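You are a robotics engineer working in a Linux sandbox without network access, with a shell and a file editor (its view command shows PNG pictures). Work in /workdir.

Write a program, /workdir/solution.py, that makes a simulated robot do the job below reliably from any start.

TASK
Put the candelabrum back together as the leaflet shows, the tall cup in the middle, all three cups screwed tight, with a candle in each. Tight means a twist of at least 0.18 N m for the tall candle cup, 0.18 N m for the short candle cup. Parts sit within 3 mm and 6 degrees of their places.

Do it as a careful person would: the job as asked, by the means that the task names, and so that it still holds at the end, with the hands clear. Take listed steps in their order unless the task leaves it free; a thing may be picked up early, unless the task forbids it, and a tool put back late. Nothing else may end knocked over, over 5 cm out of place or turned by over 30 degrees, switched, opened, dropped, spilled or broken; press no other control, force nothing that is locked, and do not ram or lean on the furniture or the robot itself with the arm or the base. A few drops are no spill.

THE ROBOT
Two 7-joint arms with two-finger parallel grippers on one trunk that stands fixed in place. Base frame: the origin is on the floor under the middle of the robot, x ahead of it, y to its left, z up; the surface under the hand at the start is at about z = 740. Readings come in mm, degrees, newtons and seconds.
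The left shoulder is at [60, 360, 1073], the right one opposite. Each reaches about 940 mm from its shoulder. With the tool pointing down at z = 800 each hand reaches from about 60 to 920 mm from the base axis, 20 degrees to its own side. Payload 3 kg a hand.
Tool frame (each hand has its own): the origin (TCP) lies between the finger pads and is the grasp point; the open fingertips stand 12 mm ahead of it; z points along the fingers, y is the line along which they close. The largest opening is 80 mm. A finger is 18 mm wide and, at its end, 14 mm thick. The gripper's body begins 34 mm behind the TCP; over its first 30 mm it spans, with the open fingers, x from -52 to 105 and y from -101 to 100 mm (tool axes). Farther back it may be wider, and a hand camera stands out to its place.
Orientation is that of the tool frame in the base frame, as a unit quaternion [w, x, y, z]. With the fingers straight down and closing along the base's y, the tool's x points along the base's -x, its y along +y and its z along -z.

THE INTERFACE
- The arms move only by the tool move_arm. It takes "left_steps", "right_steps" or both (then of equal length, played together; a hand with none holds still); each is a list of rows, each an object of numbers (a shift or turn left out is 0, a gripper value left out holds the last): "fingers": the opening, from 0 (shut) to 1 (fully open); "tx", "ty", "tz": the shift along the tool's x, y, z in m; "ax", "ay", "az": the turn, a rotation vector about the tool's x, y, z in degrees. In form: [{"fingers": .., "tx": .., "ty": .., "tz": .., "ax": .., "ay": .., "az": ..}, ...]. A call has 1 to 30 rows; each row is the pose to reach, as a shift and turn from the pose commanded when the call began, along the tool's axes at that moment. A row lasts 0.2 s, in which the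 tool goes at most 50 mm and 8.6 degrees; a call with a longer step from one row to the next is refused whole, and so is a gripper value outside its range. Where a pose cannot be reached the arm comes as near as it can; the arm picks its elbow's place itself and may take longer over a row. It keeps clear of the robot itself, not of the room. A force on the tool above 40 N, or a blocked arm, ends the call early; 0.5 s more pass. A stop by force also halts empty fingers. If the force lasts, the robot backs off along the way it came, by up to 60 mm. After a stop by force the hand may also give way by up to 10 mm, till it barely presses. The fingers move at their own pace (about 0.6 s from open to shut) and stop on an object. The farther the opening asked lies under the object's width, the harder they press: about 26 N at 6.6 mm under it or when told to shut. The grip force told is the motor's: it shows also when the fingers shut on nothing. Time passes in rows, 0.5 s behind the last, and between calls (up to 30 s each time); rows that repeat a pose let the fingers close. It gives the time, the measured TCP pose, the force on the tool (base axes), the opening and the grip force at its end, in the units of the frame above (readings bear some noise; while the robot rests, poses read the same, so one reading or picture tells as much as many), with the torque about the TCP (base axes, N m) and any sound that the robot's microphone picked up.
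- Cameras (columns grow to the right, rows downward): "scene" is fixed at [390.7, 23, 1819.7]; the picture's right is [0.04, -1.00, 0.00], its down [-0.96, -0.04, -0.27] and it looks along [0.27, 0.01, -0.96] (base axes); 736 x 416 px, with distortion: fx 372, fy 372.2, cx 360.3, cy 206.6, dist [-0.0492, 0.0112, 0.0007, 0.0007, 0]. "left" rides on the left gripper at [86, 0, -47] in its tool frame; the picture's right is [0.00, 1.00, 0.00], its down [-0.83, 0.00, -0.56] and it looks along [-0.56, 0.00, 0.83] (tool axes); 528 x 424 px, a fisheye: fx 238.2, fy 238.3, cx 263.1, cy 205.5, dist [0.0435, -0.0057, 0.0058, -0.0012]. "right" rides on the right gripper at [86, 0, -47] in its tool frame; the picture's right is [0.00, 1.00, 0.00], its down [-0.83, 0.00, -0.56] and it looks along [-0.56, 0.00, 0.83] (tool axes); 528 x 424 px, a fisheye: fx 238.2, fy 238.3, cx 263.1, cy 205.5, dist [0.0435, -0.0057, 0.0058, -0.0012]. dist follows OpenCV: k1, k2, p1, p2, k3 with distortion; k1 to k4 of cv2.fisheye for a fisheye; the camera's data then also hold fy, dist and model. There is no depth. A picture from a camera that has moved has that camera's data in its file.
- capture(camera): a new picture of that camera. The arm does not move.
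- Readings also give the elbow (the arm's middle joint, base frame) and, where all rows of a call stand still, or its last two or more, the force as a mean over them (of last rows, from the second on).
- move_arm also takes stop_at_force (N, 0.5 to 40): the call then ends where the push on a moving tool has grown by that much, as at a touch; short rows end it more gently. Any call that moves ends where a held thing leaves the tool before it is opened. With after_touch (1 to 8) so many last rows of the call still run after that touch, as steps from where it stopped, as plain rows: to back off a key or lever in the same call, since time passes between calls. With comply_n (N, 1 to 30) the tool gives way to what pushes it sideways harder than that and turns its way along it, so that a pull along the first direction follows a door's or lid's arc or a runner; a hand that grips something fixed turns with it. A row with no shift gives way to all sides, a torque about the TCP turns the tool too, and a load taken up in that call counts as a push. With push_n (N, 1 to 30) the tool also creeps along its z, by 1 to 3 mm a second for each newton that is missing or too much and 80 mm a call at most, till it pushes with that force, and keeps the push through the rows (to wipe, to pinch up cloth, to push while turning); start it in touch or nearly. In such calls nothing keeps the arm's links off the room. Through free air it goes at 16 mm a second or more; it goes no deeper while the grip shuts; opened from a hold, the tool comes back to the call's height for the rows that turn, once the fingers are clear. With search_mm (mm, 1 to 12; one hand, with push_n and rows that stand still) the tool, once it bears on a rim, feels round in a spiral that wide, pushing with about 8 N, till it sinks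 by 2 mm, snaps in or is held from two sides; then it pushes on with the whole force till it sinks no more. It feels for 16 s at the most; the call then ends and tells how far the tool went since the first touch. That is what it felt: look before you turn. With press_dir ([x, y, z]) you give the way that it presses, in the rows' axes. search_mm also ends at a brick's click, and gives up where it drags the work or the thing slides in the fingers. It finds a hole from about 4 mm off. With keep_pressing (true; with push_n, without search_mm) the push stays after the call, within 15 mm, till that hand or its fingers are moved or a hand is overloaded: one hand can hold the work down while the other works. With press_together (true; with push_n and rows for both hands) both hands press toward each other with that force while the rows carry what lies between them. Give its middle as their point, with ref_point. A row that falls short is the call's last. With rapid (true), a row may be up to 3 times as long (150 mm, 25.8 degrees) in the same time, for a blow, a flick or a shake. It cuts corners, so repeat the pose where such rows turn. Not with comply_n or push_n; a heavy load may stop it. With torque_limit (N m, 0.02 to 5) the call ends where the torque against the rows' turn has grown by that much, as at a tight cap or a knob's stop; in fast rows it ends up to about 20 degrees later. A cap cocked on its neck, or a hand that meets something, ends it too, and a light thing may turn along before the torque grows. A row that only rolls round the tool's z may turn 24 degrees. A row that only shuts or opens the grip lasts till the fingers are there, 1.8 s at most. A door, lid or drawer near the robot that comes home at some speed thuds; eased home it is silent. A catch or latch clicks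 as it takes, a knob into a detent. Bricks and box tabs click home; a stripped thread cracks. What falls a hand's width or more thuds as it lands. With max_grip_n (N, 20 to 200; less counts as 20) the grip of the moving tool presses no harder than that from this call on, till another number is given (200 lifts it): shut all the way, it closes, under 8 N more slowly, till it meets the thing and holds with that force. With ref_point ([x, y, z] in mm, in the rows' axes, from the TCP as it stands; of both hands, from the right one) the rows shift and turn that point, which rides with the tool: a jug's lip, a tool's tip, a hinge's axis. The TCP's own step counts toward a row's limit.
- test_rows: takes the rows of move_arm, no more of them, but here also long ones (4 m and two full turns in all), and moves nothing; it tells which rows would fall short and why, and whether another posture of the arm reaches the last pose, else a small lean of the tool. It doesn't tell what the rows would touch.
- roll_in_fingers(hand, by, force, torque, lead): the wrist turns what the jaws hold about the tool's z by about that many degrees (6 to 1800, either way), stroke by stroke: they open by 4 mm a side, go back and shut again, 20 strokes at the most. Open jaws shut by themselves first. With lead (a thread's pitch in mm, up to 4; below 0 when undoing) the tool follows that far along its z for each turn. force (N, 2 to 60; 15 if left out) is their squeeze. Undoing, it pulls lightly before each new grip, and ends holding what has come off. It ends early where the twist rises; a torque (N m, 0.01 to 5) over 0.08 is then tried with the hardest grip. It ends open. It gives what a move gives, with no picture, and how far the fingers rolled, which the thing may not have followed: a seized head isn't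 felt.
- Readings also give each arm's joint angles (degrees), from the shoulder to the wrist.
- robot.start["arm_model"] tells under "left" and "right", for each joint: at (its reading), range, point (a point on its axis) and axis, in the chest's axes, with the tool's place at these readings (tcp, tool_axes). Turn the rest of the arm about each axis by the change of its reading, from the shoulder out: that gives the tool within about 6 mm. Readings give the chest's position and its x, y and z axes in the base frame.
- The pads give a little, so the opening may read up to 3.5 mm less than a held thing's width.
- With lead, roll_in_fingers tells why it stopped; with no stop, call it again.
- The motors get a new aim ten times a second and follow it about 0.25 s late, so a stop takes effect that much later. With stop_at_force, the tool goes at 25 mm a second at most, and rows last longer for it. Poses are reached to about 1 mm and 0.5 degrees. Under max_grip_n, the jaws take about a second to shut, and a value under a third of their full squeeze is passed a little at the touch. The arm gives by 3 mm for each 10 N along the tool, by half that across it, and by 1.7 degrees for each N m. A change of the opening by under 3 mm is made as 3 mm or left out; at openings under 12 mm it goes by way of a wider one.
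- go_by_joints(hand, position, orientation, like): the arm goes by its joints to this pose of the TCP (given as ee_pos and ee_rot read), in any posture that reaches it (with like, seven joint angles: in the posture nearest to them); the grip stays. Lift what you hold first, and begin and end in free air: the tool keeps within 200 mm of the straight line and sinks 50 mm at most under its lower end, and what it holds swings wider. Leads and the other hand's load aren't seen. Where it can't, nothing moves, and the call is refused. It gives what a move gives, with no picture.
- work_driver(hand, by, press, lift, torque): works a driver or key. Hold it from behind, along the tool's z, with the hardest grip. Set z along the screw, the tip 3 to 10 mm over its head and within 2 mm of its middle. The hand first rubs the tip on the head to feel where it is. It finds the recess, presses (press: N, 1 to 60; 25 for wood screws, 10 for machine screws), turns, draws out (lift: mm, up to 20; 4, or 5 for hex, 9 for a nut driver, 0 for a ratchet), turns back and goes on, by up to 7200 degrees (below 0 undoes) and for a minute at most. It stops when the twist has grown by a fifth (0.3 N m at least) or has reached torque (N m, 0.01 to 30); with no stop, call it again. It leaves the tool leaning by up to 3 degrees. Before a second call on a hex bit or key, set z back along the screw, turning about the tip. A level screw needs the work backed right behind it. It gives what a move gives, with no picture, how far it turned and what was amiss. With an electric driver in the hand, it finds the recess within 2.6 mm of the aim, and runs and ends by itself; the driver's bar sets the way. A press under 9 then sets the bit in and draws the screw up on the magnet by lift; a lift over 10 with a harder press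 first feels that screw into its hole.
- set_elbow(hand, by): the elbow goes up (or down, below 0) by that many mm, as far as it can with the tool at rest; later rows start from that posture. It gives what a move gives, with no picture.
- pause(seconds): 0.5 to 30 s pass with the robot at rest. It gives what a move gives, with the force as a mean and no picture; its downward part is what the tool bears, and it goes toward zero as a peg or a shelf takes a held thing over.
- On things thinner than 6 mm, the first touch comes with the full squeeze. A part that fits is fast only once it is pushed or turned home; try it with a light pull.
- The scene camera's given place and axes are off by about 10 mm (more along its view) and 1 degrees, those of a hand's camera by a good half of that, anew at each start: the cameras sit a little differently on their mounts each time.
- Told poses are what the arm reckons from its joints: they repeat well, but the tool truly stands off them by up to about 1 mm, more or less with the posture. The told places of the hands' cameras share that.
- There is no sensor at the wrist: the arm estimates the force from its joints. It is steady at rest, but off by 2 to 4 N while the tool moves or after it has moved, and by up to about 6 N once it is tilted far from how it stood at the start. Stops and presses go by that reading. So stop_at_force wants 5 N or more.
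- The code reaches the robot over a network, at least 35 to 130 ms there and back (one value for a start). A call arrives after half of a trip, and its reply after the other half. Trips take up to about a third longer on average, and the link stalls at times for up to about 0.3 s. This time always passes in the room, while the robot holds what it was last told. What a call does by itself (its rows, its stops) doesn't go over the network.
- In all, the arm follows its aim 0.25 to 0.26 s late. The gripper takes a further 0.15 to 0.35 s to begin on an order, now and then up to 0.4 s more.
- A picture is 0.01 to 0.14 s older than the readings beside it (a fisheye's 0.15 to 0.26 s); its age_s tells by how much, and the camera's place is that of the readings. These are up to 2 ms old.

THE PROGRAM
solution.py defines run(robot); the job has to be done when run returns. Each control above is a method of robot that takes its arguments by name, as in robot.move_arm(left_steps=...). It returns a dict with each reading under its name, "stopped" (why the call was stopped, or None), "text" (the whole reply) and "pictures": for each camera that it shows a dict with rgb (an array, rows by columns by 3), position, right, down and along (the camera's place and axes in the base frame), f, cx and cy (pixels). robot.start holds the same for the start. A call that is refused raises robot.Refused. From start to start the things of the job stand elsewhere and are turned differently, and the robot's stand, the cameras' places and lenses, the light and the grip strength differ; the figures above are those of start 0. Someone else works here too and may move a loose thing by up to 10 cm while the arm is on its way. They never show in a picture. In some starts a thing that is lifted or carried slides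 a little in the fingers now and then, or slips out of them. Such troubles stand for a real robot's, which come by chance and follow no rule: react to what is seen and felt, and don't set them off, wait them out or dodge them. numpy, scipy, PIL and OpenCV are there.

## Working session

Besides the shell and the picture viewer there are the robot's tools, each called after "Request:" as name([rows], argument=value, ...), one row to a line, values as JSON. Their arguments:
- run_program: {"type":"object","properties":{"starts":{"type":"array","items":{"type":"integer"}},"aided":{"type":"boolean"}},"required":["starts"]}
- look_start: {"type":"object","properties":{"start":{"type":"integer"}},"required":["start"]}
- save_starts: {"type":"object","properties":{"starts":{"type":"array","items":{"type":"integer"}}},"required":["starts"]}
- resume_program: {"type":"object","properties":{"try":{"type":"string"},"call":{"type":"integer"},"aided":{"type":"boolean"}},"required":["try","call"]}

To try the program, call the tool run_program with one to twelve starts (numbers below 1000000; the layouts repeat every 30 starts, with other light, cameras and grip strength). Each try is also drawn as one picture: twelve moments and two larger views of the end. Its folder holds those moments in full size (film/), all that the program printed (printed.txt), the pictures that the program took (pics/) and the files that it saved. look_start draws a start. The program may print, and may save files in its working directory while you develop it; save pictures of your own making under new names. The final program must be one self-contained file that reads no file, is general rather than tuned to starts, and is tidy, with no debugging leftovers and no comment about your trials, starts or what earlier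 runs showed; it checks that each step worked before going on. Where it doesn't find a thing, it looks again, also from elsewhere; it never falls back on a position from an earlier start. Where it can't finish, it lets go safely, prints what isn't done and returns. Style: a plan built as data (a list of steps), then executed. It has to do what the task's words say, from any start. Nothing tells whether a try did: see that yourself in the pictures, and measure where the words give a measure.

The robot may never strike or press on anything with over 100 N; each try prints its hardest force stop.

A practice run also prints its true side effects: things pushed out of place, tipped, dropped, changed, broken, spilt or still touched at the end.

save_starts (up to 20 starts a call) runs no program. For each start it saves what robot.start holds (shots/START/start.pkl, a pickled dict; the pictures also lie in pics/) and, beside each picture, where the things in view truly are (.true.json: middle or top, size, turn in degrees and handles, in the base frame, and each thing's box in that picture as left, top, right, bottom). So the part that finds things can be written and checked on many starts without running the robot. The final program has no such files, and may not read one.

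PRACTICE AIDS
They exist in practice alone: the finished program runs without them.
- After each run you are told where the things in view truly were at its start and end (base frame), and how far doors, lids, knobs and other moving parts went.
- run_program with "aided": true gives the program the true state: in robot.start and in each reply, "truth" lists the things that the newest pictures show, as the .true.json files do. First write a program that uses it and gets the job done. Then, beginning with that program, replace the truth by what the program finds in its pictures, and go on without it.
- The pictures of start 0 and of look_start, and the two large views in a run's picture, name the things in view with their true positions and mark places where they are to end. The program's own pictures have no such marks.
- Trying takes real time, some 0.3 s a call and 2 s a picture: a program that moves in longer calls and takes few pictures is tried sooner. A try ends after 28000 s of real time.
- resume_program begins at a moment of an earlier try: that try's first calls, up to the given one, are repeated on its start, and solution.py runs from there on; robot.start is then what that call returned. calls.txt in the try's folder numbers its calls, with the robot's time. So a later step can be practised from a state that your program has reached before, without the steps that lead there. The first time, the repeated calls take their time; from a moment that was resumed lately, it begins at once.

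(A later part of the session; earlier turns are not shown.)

```bash
cd /workdir && sed -n 1560,2108p solution.py
```

```text
        """Whether the picture shows a fitted part at its place, rather than higher up or not at all."""
        if part.kind is CANDLE:
            # Paper looks like wax, so a candle is judged where it hides its cup.
            cup = self.topmost(self.seats[part][0])
            hides = view.cover([cup]) & view.cover([replace(part, pos=cup.at((0, 0, cup.kind.height)))])
            return view.votes("wax", 1 - hides).sum() > 0
        alike = [other for other in self.which("loose", "fitted")
                 if other is not part and other.kind.stuff in (part.kind.stuff, "steel")]
        votes = view.votes(part.kind.stuff, view.cover(alike, 1))
        polls = {rise: votes[view.cover([replace(part, pos=part.pos + rise * UP)]) > 0]
                 for rise in range(-4, 40, 2)}
        best = max(polls, key=lambda rise: polls[rise].sum())
        hangs = best > 4 and polls[best].sum() > 0
        return not hangs and polls[0].sum() > -0.3 * np.abs(polls[0]).sum()


# ---------------------------------------------------------------- handling the parts

HOVER = 40.0                    # how far over a post a part waits while the camera takes aim
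WORKING_REACH = 765.0           # the farthest from a shoulder that the rod can be worked on
TIGHT = 0.18                    # N m
LEAD = 1.25                     # of the threads


def first(ways, purpose):
    for way in ways:
        return way
    raise Stuck(f"no hand has room {purpose}")


class Worker(Lookout):
    """Picks the parts up, puts them down or onto the candelabrum, and screws the cups tight."""

    def __init__(self, robot):
        super().__init__(robot)
        self.wanted = None          # the part for which others are being moved aside
        self.rolled = {}            # how far each cup has been turned

    def main_hand(self):
        return min(self.hands, key=lambda hand: apart(hand.arm.shoulder, self.base.pos))

    def grasps(self, part, obstacles=None, sets=None):
        """(hand, pose) for the grasps that have room, the best first; of so many sets at most."""
        own = (part, self.rod) if part is self.base else (part,)
        obstacles = self.standing() if obstacles is None else obstacles
        obstacles = [other for other in obstacles if other not in own]
        tight = []
        for poses in islice(grasp_sets(part, self.hard_pressed), sets):
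            for hand in (self.main_hand(), self.other(self.main_hand())):
                opening = opening_for(hold_of(part, poses[0]))
                roomy = self.easy(hand, poses, hover_over(part), opening, obstacles, target=part)
                for pose, gap in islice(roomy, 1):
                    if gap > 5:
                        yield hand, pose
                    else:
                        tight.append((gap, hand, pose))
        for _, hand, pose in sorted(tight, key=lambda entry: -entry[0]):
            yield hand, pose

    def sight(self, hand, part, pose, opening):
        """Goes to the pose and takes a picture of the part."""
        self.travel(hand, pose, opening)
        view = self.look(hand)
        if not part.tumbled:
            note_sighting(view, part, self.hiding(view, part))
        return view

    def pick(self, hand, part, grasp):
        """Takes hold of the part; the camera checks its place twice on the way down."""
        kind, opening = part.kind, opening_for(hold_of(part, grasp))
        hover = raised(grasp, hover_over(part))
        high = hand.arm.within_reach(raised(hover, max(0.0, TABLE + 215 - hover[2])))
        if self.clearance(hand, high[None], opening, self.standing())[0] > 5:
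            with suppress(NoWay):
                self.sight(hand, part, high, opening)
        view = self.sight(hand, part, hover, opening)
        calibrate(hand.eye)
        self.examine(part, view)
        if part is self.base:
            self.aim(hand, MIDDLE, hover)
        poses = np.vstack(list(grasp_sets(part, self.hard_pressed)))
        grasp = poses[np.abs(poses - grasp).sum(1).argmin()]
        hand.go(raised(grasp, hover_over(part) - 15), pace=20.0)
        if hand.lower(grasp, 10, pace=12.0) > 3:
            raise Upset(f"the fingers met something beside the {kind.name}")
        hold = hold_of(part, hand.pose)
        hand.grip(0)
        if not (width_of(hold) if by_ends(hold) else kind.width) - 3 <= hand.opening <= width_of(hold) + 3:
            hand.grip(max(opening, hand.opening + SPARE))
            part.state = "lost"
            raise Upset(f"the fingers didn't shut on the {kind.name}")
        hand.held, hand.hold, part.state = part, hold, "held"

    def free_spots(self, hand, part):
        """Places on the bare table, clear of the other parts and the candelabrum, the handiest first."""
        spots = np.mgrid[400:840:20, -280:500:20, TABLE:TABLE + 1].reshape(3, -1).T
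        size = np.linalg.norm(part.kind.points[:, :2], axis=1).max()
        gaps = np.minimum(distance_to([c for other in self.standing(part) for c in columns(other)], spots),
                          self.room.lookup(self.room.edge, spots)) - size
        to_rod, to_giver, to_taker = (np.linalg.norm((spots - point)[:, :2], axis=1) for point in (
            self.base.pos, hand.arm.shoulder, self.main_hand().arm.shoulder))
        cost = (np.abs(to_giver - 480).clip(120) + np.abs(to_taker - 520).clip(150) + 0.2 * to_rod
                - 2 * gaps.clip(0, 70))
        cost[(gaps < 18) | (to_rod < 170 + size)] = np.inf
        if self.wanted not in (None, part):
            goal = self.wanted.middle
            shoulder = min((each.arm.shoulder for each in self.hands), key=lambda at: apart(at, goal))
            lane = goal + np.outer((0, 100, 200), heading(yaw_of(shoulder - goal)))
            cost[distance_to([(x, y, 150 + size, np.inf) for x, y, _ in lane], spots) == 0] = np.inf
        for _ in range(30):
            if np.isfinite(cost.min()):
                spot = spots[cost.argmin()]
                cost[np.linalg.norm(spots - spot, axis=1) < 45] = np.inf
                yield spot

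    def resting_pose(self, hand, part, hold):
        """A pose that sets the part where it's easy to take again, now or beside the finished candelabrum."""
        others = self.standing(part)
        later = others + [self.seated(FINISHED, MIDDLE, 0.0)]
        spots = list(self.free_spots(hand, part))
        for pitch in resting_pitches(part, hold):
            for spot in spots:
                poses = np.array([set_down_at(hold, spot, yaw, pitch) for yaw in YAWS[::2]])
                for pose, gap in self.easy(hand, poses, 30.0, opening_for(hold), others, hold=hold):
                    there = settled(hold.riding(pose[:3], tool_axes(pose)))
                    if gap > 3 and any(taker is self.main_hand() or not there.stands
                                       for taker, _ in self.grasps(there, later, sets=1)):
                        return pose
                    if there.stands and not part.kind.extra:
                        break
        return None

    def put_down(self, hand):
        """Sets the held part on a free spot."""
        pose = self.resting_pose(hand, hand.held, hand.hold)
        if pose is None:
            raise Upset(f"there is no free spot for the {hand.held.kind.name}")
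        spot = hand.hold.riding(pose[:3], tool_axes(pose)).middle
        self.travel(hand, raised(pose, 30))
        self.check_hold(hand, self.look(hand))
        pitches = [pitch for pitch in resting_pitches(hand.held, hand.hold) if abs(pitch - pose[4]) < 20]
        pitch = min(pitches, key=lambda pitch: abs(pitch - pose[4]), default=pose[4])
        pose = set_down_at(hand.hold, spot, pose[3], pitch)
        hand.go(raised(pose, 9), pace=15.0)
        for _ in range(3):
            if hand.lower(raised(pose, -2.5), 5, pace=3.0) < 5.5:
                break
        part = hand.release()
        self.put(part, settled(part))
        part.tumbled = not part.stands
        hand.go(raised(hand.pose, hover_over(part)), pace=20.0)

    def carry_base(self, hand, goal):
        """Carries the held base to the goal, just over the parts on the way, and has it looked for there."""
        way = [resting(BASE, spot) for spot in np.linspace(self.base.pos, goal, 10)]
        lift = 18 + max([0] + [part.span[1] - TABLE for part in self.which("loose")
                               if any(gap_between(part, passing) < 5 for passing in way)])
        start = hand.pose
        end = start + np.r_[(goal - self.base.pos)[:2], 0, 0, 0]
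        hand.go(raised(start, lift), pace=5.0)
        hand.go(raised(end, lift), raised(end, 14), pace=10.0)
        hand.lower(raised(end, -1), 8, pace=2.5)
        self.put(self.base, resting(BASE, hand.release().pos))
        self.base.state = "lost"
        hand.go(raised(hand.pose, hover_over(self.base)), pace=20.0)

    def approach(self, hand, hold, step, obstacles=None):
        """The pose that holds the part right on top of its post, if the hand has room to put it on."""
        if abs(upright_pitch(hold)) > 30:
            return None
        obstacles = [part for part in obstacles or self.standing()
                     if part.kind is ARM or apart(part.pos, self.post(step.post)) > 5]
        depth = min(step.entry - step.seat - 4, 22.0)
        foot = self.post(step.post) + (step.entry - depth) * UP
        yaws = self.swing + np.arange(-360, 361, 15)
        if step.kind is ARM:
            yaws = self.swing + HALF_TURNS - yaw_of(tool_axes(held_at(hold, foot, 0.0)) @ hold.rot[:, 0])
        poses = np.array([held_at(hold, foot, yaw) for yaw in yaws])
        for pose, _ in self.easy(hand, poses, depth + HOVER, opening_for(hold), obstacles):
            return raised(pose, depth)
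        return None

    def mount(self, hand, step, entry):
        """Takes aim, threads the held part onto its post and lets go of it; returns the part."""
        part, top = hand.held, self.aim(hand, step.post, raised(entry, HOVER))
        entry = held_at(hand.hold, top, entry[3])
        hand.go(raised(entry, 25), raised(entry, 6), pace=20.0)
        try:
            self.thread(hand, step, entry)
            hand.release()
        except Dropped:
            hand.grip(step.kind.width + SPARE)
        self.seats[part], self.rolled[part] = (step.post, step.seat), 0.0
        self.arrange()
        hand.move(raised(entry, HOVER), pace=25.0)
        return part

    def thread(self, hand, step, entry):
        """Lowers the part to its seat, or till the rod nears the palm; feels its way where it catches."""
        depths = np.arange(step.entry - step.seat + 1.0, 0.0, -1.0)
        gaps = self.clearance(hand, np.array([raised(entry, -depth) for depth in depths]), 80.0, [self.rod])
        goal = raised(entry, -depths[(gaps > -2).argmax()])
        past_all_edges = entry[2] - min(20.0, 0.6 * (step.entry - step.seat))
        stalls = 0
        for _ in range(5):
            hand.lower(goal, 6)
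            before = hand.pos[2]
            if before > past_all_edges:
                hand.rows([{}] * 3, push_n=6, search_mm=3, press_dir=(-UP @ hand.rot).tolist())
            if hand.pos[2] < past_all_edges:
                return
            stalls += hand.pos[2] > before - 1.5
            if stalls > 1:
                break
            goal[:2] = hand.pos[:2]
        hand.held.tumbled = True
        raise Upset(f"the {step.kind.name} doesn't go onto its post")

    def over(self, spot, parts, yaws=YAWS, **others):
        """(hand, pose) for the fingers straight down at this spot; the nearer hand comes first."""
        for hand in sorted(self.hands, key=lambda each: apart(each.pos, spot)):
            for pose, _ in self.easy(hand, np.array([(*spot, yaw, 0.0) for yaw in yaws]), HOVER,
                                     TALL_CUP.width + SPARE, parts, **others):
                yield hand, pose

    def cup_grasps(self, step, parts):
        """(hand, pose) for the grasps from which the step's cup can be screwed down."""
        rim = self.post(step.post) + (step.seat + step.kind.height) * UP
        beside = [part for part in parts if apart(part.pos, rim) > 5 or part.kind is ARM]
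        if self.room.distance(rim + 40 * UP) > 120:
            yield from self.over(rim - 9 * UP, beside, sweep=(-23, -46))

    def tighten(self, step):
        """Takes the cup on this post from straight above and screws it down till it's tight; returns it.

        The strokes that spin it swing the palm all round, so the fingers take only the rim for them.
        They start with the wrist wound up, which keeps the elbow from swinging out.
        """
        cup, opening = self.topmost(step.post), step.kind.width + SPARE
        hand, deep = first(self.cup_grasps(step, self.standing()), f"to turn the {cup.kind.name}")
        for _ in range(6):
            high = hand.arm.wound_up(raised(deep, 6.5 + cup.pos[2] - TABLE - step.seat))
            self.travel(hand, raised(high, HOVER), opening)
            hand.take_posture(hand.arm.solve(hand.pose[None])[0][0])
            high[:2] = self.aim(hand, step.post, raised(high, HOVER))[:2]
            hand.go(raised(high, 22), pace=20.0)
            if hand.lower(high, 10, pace=12.0) > 3:
                raise Upset(f"the fingers met something beside the {step.kind.name}")
            seated = self.run_down(hand, cup, step)
            deep[:2] = high[:2] = hand.pos[:2]
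            if seated:
                hand.go(np.r_[high[:3], deep[3:]], deep, pace=8.0, opening=opening)
                twist = self.twist(hand, opening)
                hand.go(deep)
                if twist > TIGHT:
                    hand.move(raised(deep, 10 + HOVER), pace=25.0)
                    return cup
        raise Upset(f"the {step.kind.name} doesn't come tight")

    def run_down(self, hand, cup, step):
        """Spins the cup for two turns at most; tells whether it should be down on its seat."""
        stop = hand.call("roll_in_fingers", hand=hand.name, by=720, force=25, torque=0.25, lead=LEAD)
        if stop and "twist" not in stop:
            raise Upset(f"the {step.kind.name} can't be turned: {stop}")
        self.rolled[cup] += hand.reading["fingers rolled"]
        to_go = max(0.0, 4.0 - LEAD * self.rolled[cup] / 360)
        self.seats[cup] = step.post, step.seat + to_go
        self.arrange()
        return bool(stop) or not to_go

    def twist(self, hand, opening):
        """Turns the cup on in small steps with a firm grip; tells the twist that it takes then."""
        idle = [hand.roll(1.0) for _ in range(4)]
        hand.grip(0, max_grip_n=40)
        felt = [hand.roll(4.5) for _ in range(8)]
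        hand.grip(opening, max_grip_n=200)
        idle += [hand.roll(1.0) for _ in range(4)]
        return np.mean(felt[2:]) - np.mean(idle)

    def confirm(self, step):
        """Looks whether the step's part sits at its place; if it doesn't seem to, also from elsewhere."""
        part, yaws = step.part, YAWS
        spot = self.post(step.post) + (50 + max(step.entry, step.seat + step.kind.height)) * UP
        hand = min(self.hands, key=lambda each: apart(each.pos, spot))
        for again in (False, True, True):
            if again or np.linalg.norm(hand.pos - spot) > 45:
                outlook = spot + 30 * again * UP
                hand, pose = first(self.over(outlook, self.standing(), yaws), "over the candelabrum")
                self.travel(hand, pose)
            if self.is_seated(part, self.look(hand)):
                return
            yaws = yaws[np.abs(wrap(yaws - hand.pose[3])) > 40]
        del self.seats[part]
        part.state, part.tumbled, step.part = "lost", True, None
        raise Upset(f"the {step.kind.name} isn't at its place")


# ---------------------------------------------------------------- the plan

@dataclass(eq=False)
class Step:
    action: str                 # put or tighten
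    kind: Kind
    post: int
    seat: float                 # the height of the part's foot over the table afterwards
    entry: float = 179.0        # the height of what it goes onto or into
    part: Part = None           # the one that it has been done with

    def __str__(self):
        return f"{self.action} the {self.kind.name} ({'middle' if self.post == MIDDLE else 'side'})"


PLAN = [
    Step("put", BELL, MIDDLE, 35.0),
    Step("put", STEM, MIDDLE, 55.0),
    Step("put", BALL, MIDDLE, 95.0),
    Step("put", COLLAR, MIDDLE, 123.0),
    Step("put", ARM, MIDDLE, 133.0),
    Step("put", SPOOL, MIDDLE, 145.0),
    Step("put", PAN, MIDDLE, 163.0),
    Step("put", TALL_CUP, MIDDLE, 171.0),
    Step("tighten", TALL_CUP, MIDDLE, 166.5),
    Step("put", PAN, ONE_SIDE, 145.0, 160.0),
    Step("put", PAN, OTHER_SIDE, 145.0, 160.0),
    Step("put", SHORT_CUP, OTHER_SIDE, 152.5, 160.0),
    Step("tighten", SHORT_CUP, OTHER_SIDE, 148.5),
    Step("put", SHORT_CUP, ONE_SIDE, 152.5, 160.0),
    Step("tighten", SHORT_CUP, ONE_SIDE, 148.5),
    Step("put", CANDLE, ONE_SIDE, 166.3, 184.5),
    Step("put", CANDLE, OTHER_SIDE, 166.3, 184.5),
    Step("put", CANDLE, MIDDLE, 193.3, 211.5),
]
TRIES = 14                      # for each step; handing a part on or moving one aside counts, too


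class Job(Worker):
    """Works the plan off."""

    def __init__(self, robot):
        super().__init__(robot)
        self.to_do = [replace(step) for step in PLAN]

    def work(self):
        self.persist(self.survey)
        while self.to_do:
            self.persist(lambda: self.advance(self.to_do[0]))
            self.to_do.pop(0)

    def persist(self, task):
        """Repeats the task till it's through; it returns False while it isn't."""
        self.hard_pressed = False
        for _ in range(TRIES):
            try:
                if task() is not False:
                    return
            except Upset as upset:
                if isinstance(upset, Stuck):
                    if self.hard_pressed:
                        raise Failed(upset) from upset
                    self.hard_pressed = True
                    for part in self.which("loose"):
                        part.state = "lost"
                print(f"Trying again: {upset}.")
                self.back_off()
        raise Failed("it went wrong too often")

    def busy_hand(self):
        return max(self.hands, key=lambda hand: (bool(hand.held), apart(hand.pos, PARKED[hand.name])))

    def back_off(self):
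        hand = self.busy_hand()
        if hand.pos[2] < TABLE + 260:
            with suppress(Upset):
                hand.go(hand.arm.within_reach(raised(hand.pose, 55)), pace=20.0)

    def advance(self, step):
        """Does the step, or the next thing that it needs; tells whether it's done."""
        self.find_lost(self.busy_hand())
        step.part = step.part or (self.tighten(step) if step.action == "tighten" else self.bring(step))
        if step.part:
            self.confirm(step)
        return step.part is not None

    def bring(self, step):
        """Puts a part onto its post and returns it; returns None if it had to move something first."""
        hand = self.busy_hand()
        if not hand.held:
            self.wanted = None
            if self.cross_arm().state != "fitted" and not self.suits(self.base.pos):
                return self.move_base()
            hand = self.fetch(step, self.next_parts(step))
        ready = hand.held.kind is step.kind and not hand.held.tumbled
        entry = self.approach(hand, hand.hold, step) if ready else None
        return self.put_down(hand) if entry is None else self.mount(hand, step, entry)

    def next_parts(self, step):
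        """The parts of which one is to be taken now: first any that would get shut in, then the step's."""
        if step.kind is ARM:
            self.choose_swing()
        urgent = self.shut_in() if step.kind is ARM or self.cross_arm().state == "fitted" else []
        parts = urgent or [part for part in self.which("loose") if part.kind is step.kind]
        return sorted(parts, key=lambda part: apart(part.pos, self.base.pos))

    def fetch(self, step, parts):
        """Picks up one of these parts: if it can, so that it can go straight to the step's post."""
        for part in parts:
            for hand, grasp in self.grasps(part) if part.kind is step.kind else ():
                if self.approach(hand, hold_of(part, grasp), step) is not None:
                    self.pick(hand, part, grasp)
                    return hand
        return self.pick_to_move(self.handiest(parts))

    def pick_to_move(self, part, waiting=()):
        """Picks up the part to put it elsewhere, or else a neighbour that keeps the hands from it."""
        for hand, grasp in self.moving_grasps(part):
            self.pick(hand, part, grasp)
            return hand
        blockers = self.blockers(part, waiting) if len(waiting) < 2 else []
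        if not blockers:
            raise Stuck(f"no hand can get at the {part.kind.name}")
        self.wanted = part
        return self.pick_to_move(self.handiest(blockers), (*waiting, part))

    def handiest(self, parts):
        """The first of these parts that a hand can get at, if there is one."""
        return min(parts, key=lambda part: not any(self.grasps(part)))

    def moving_grasps(self, part):
        """The grasps from which a hand can set the part elsewhere."""
        for hand, grasp in self.grasps(part):
            if self.resting_pose(hand, part, hold_of(part, grasp)) is not None:
                yield hand, grasp

    def blockers(self, part, waiting):
        """As few neighbours as will let a hand at the part once they are gone."""
        everything = self.parts
        gone = sorted((other for other in self.which("loose") if other not in (self.base, part, *waiting)
                       and gap_between(other, part) < 300), key=lambda other: -gap_between(other, part))
        for stays in [None, *gone]:
            self.parts = [other for other in everything if other not in gone or other is stays]
            free = any(self.moving_grasps(part))
            self.parts = everything
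            if free:
                gone = [other for other in gone if other is not stays]
            elif stays is None:
                return []
        return gone

    def shut_in(self):
        """The loose parts that no hand could get at any more while the last steps are done."""
        built = [self.base, *self.which("fitted"),
                 *(self.seated(step.kind, step.post, step.seat) for step in self.to_do[:-1])]
        return [part for part in self.which("loose") if part.kind not in (BASE, ARM)
                and apart(part.pos, self.base.pos) < 330 and not any(self.grasps(part, built))]

    def swings(self):
        """Tries directions for the cross arm, and yields True while it's set to one that suits all steps."""
        hand = self.main_hand()
        across = yaw_of(self.base.pos - hand.arm.shoulder) + 90 * hand.arm.inward
        for by in (0, 15, -15, 30, -30, 45, -45, 60, -60, 75, -75, 90):
            self.swing, built = across + by, self.which("fitted")
            for step in self.to_do:
                model = resting(step.kind, (0, 0))
                holds = [hold_of(model, grasp_poses(model, 0, pitch, step.kind.grip)[0])
                         for pitch in ((0, 12) if step.kind is CANDLE else (0,))]
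                if step.action == "tighten":
                    if not any(self.cup_grasps(step, built)):
                        break
                    built.pop()
                elif all(self.approach(hand, hold, step, built) is None for hold in holds):
                    break
                built.append(self.seated(step.kind, step.post, step.seat))
            else:
                yield True

    def choose_swing(self):
        """Sets the direction of the cross arm that shuts in the fewest parts."""
        counts = {}
        for _ in self.swings():
            counts[self.swing] = len(self.shut_in())
            if not counts[self.swing]:
                break
        self.swing = min(counts, key=counts.get)

    def suits(self, spot):
        """Whether all can be put together with the base at this spot."""
        home = self.base.pos
        self.base.pos = spot
        self.arrange()
        site = [self.base, *self.which("fitted")]
        suits = (apart(spot, self.main_hand().arm.shoulder) < WORKING_REACH
                 and all(any(self.grasps(part, site)) or not any(self.grasps(part, []))
                         for part in self.which("loose") if part is not self.base
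                         and apart(part.pos, spot) < 330 and gap_between(part, self.base) > 0)
                 and any(self.swings()))
        self.base.pos = home
        self.arrange()
        return suits

    def move_base(self):
        """Carries the base to the nearest spot that suits, or first takes a part away from there."""
        others = [part for part in self.which("loose") if part is not self.base]
        spots = self.base.pos + np.mgrid[-240:241:15, -240:241:15, 0:1].reshape(3, -1).T
        reach = np.linalg.norm((spots - self.main_hand().arm.shoulder)[:, :2], axis=1)
        spots = spots[(self.room.lookup(self.room.edge, spots) > 85) & (reach < WORKING_REACH - 8)]
        in_the_way = np.array([distance_to(columns(part), spots) < 88 for part in others])
        cost = np.linalg.norm(spots - self.base.pos, axis=1) + 90 * in_the_way.sum(0)
        for _ in range(30):
            best = cost.argmin()
            if self.suits(spots[best].copy()):
                break
            cost[np.linalg.norm(spots - spots[best], axis=1) < 25] = np.inf
        else:
            raise Stuck("there is no place to work on the base")
        if in_the_way[:, best].any():
            self.wanted = resting(BASE, spots[best])
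            self.put_down(self.pick_to_move(others[in_the_way[:, best].argmax()]))
            return
        for hand, grasp in self.grasps(self.base):
            ends = np.array([raised(grasp + np.r_[by[:2], 0, 0, 0], lift) for lift in (0, 95)
                             for by in (np.zeros(3), spots[best] - self.base.pos)])
            if self.clearance(hand, ends, BASE.width + SPARE, others).min() > 1:
                self.pick(hand, self.base, grasp)
                self.carry_base(hand, spots[best])
                return
        raise Stuck("the base is out of reach")

    def stand_back(self):
        """Puts down what a hand still holds, and takes both hands away."""
        for hand in sorted(self.hands, key=lambda each: each is not self.busy_hand()):
            for _ in range(3):
                try:
                    if hand.held:
                        self.put_down(hand)
                    self.travel(hand, PARKED[hand.name])
                    break
                except Upset:
                    self.back_off()


def run(robot):
    job = Job(robot)
    try:
        job.work()
        print("The candelabrum is put together.")
    except Failed as failure:
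        print(f"Gave up: {failure}. Not done: " + "; ".join(map(str, job.to_do)) + ".")
    finally:
        job.stand_back()
```

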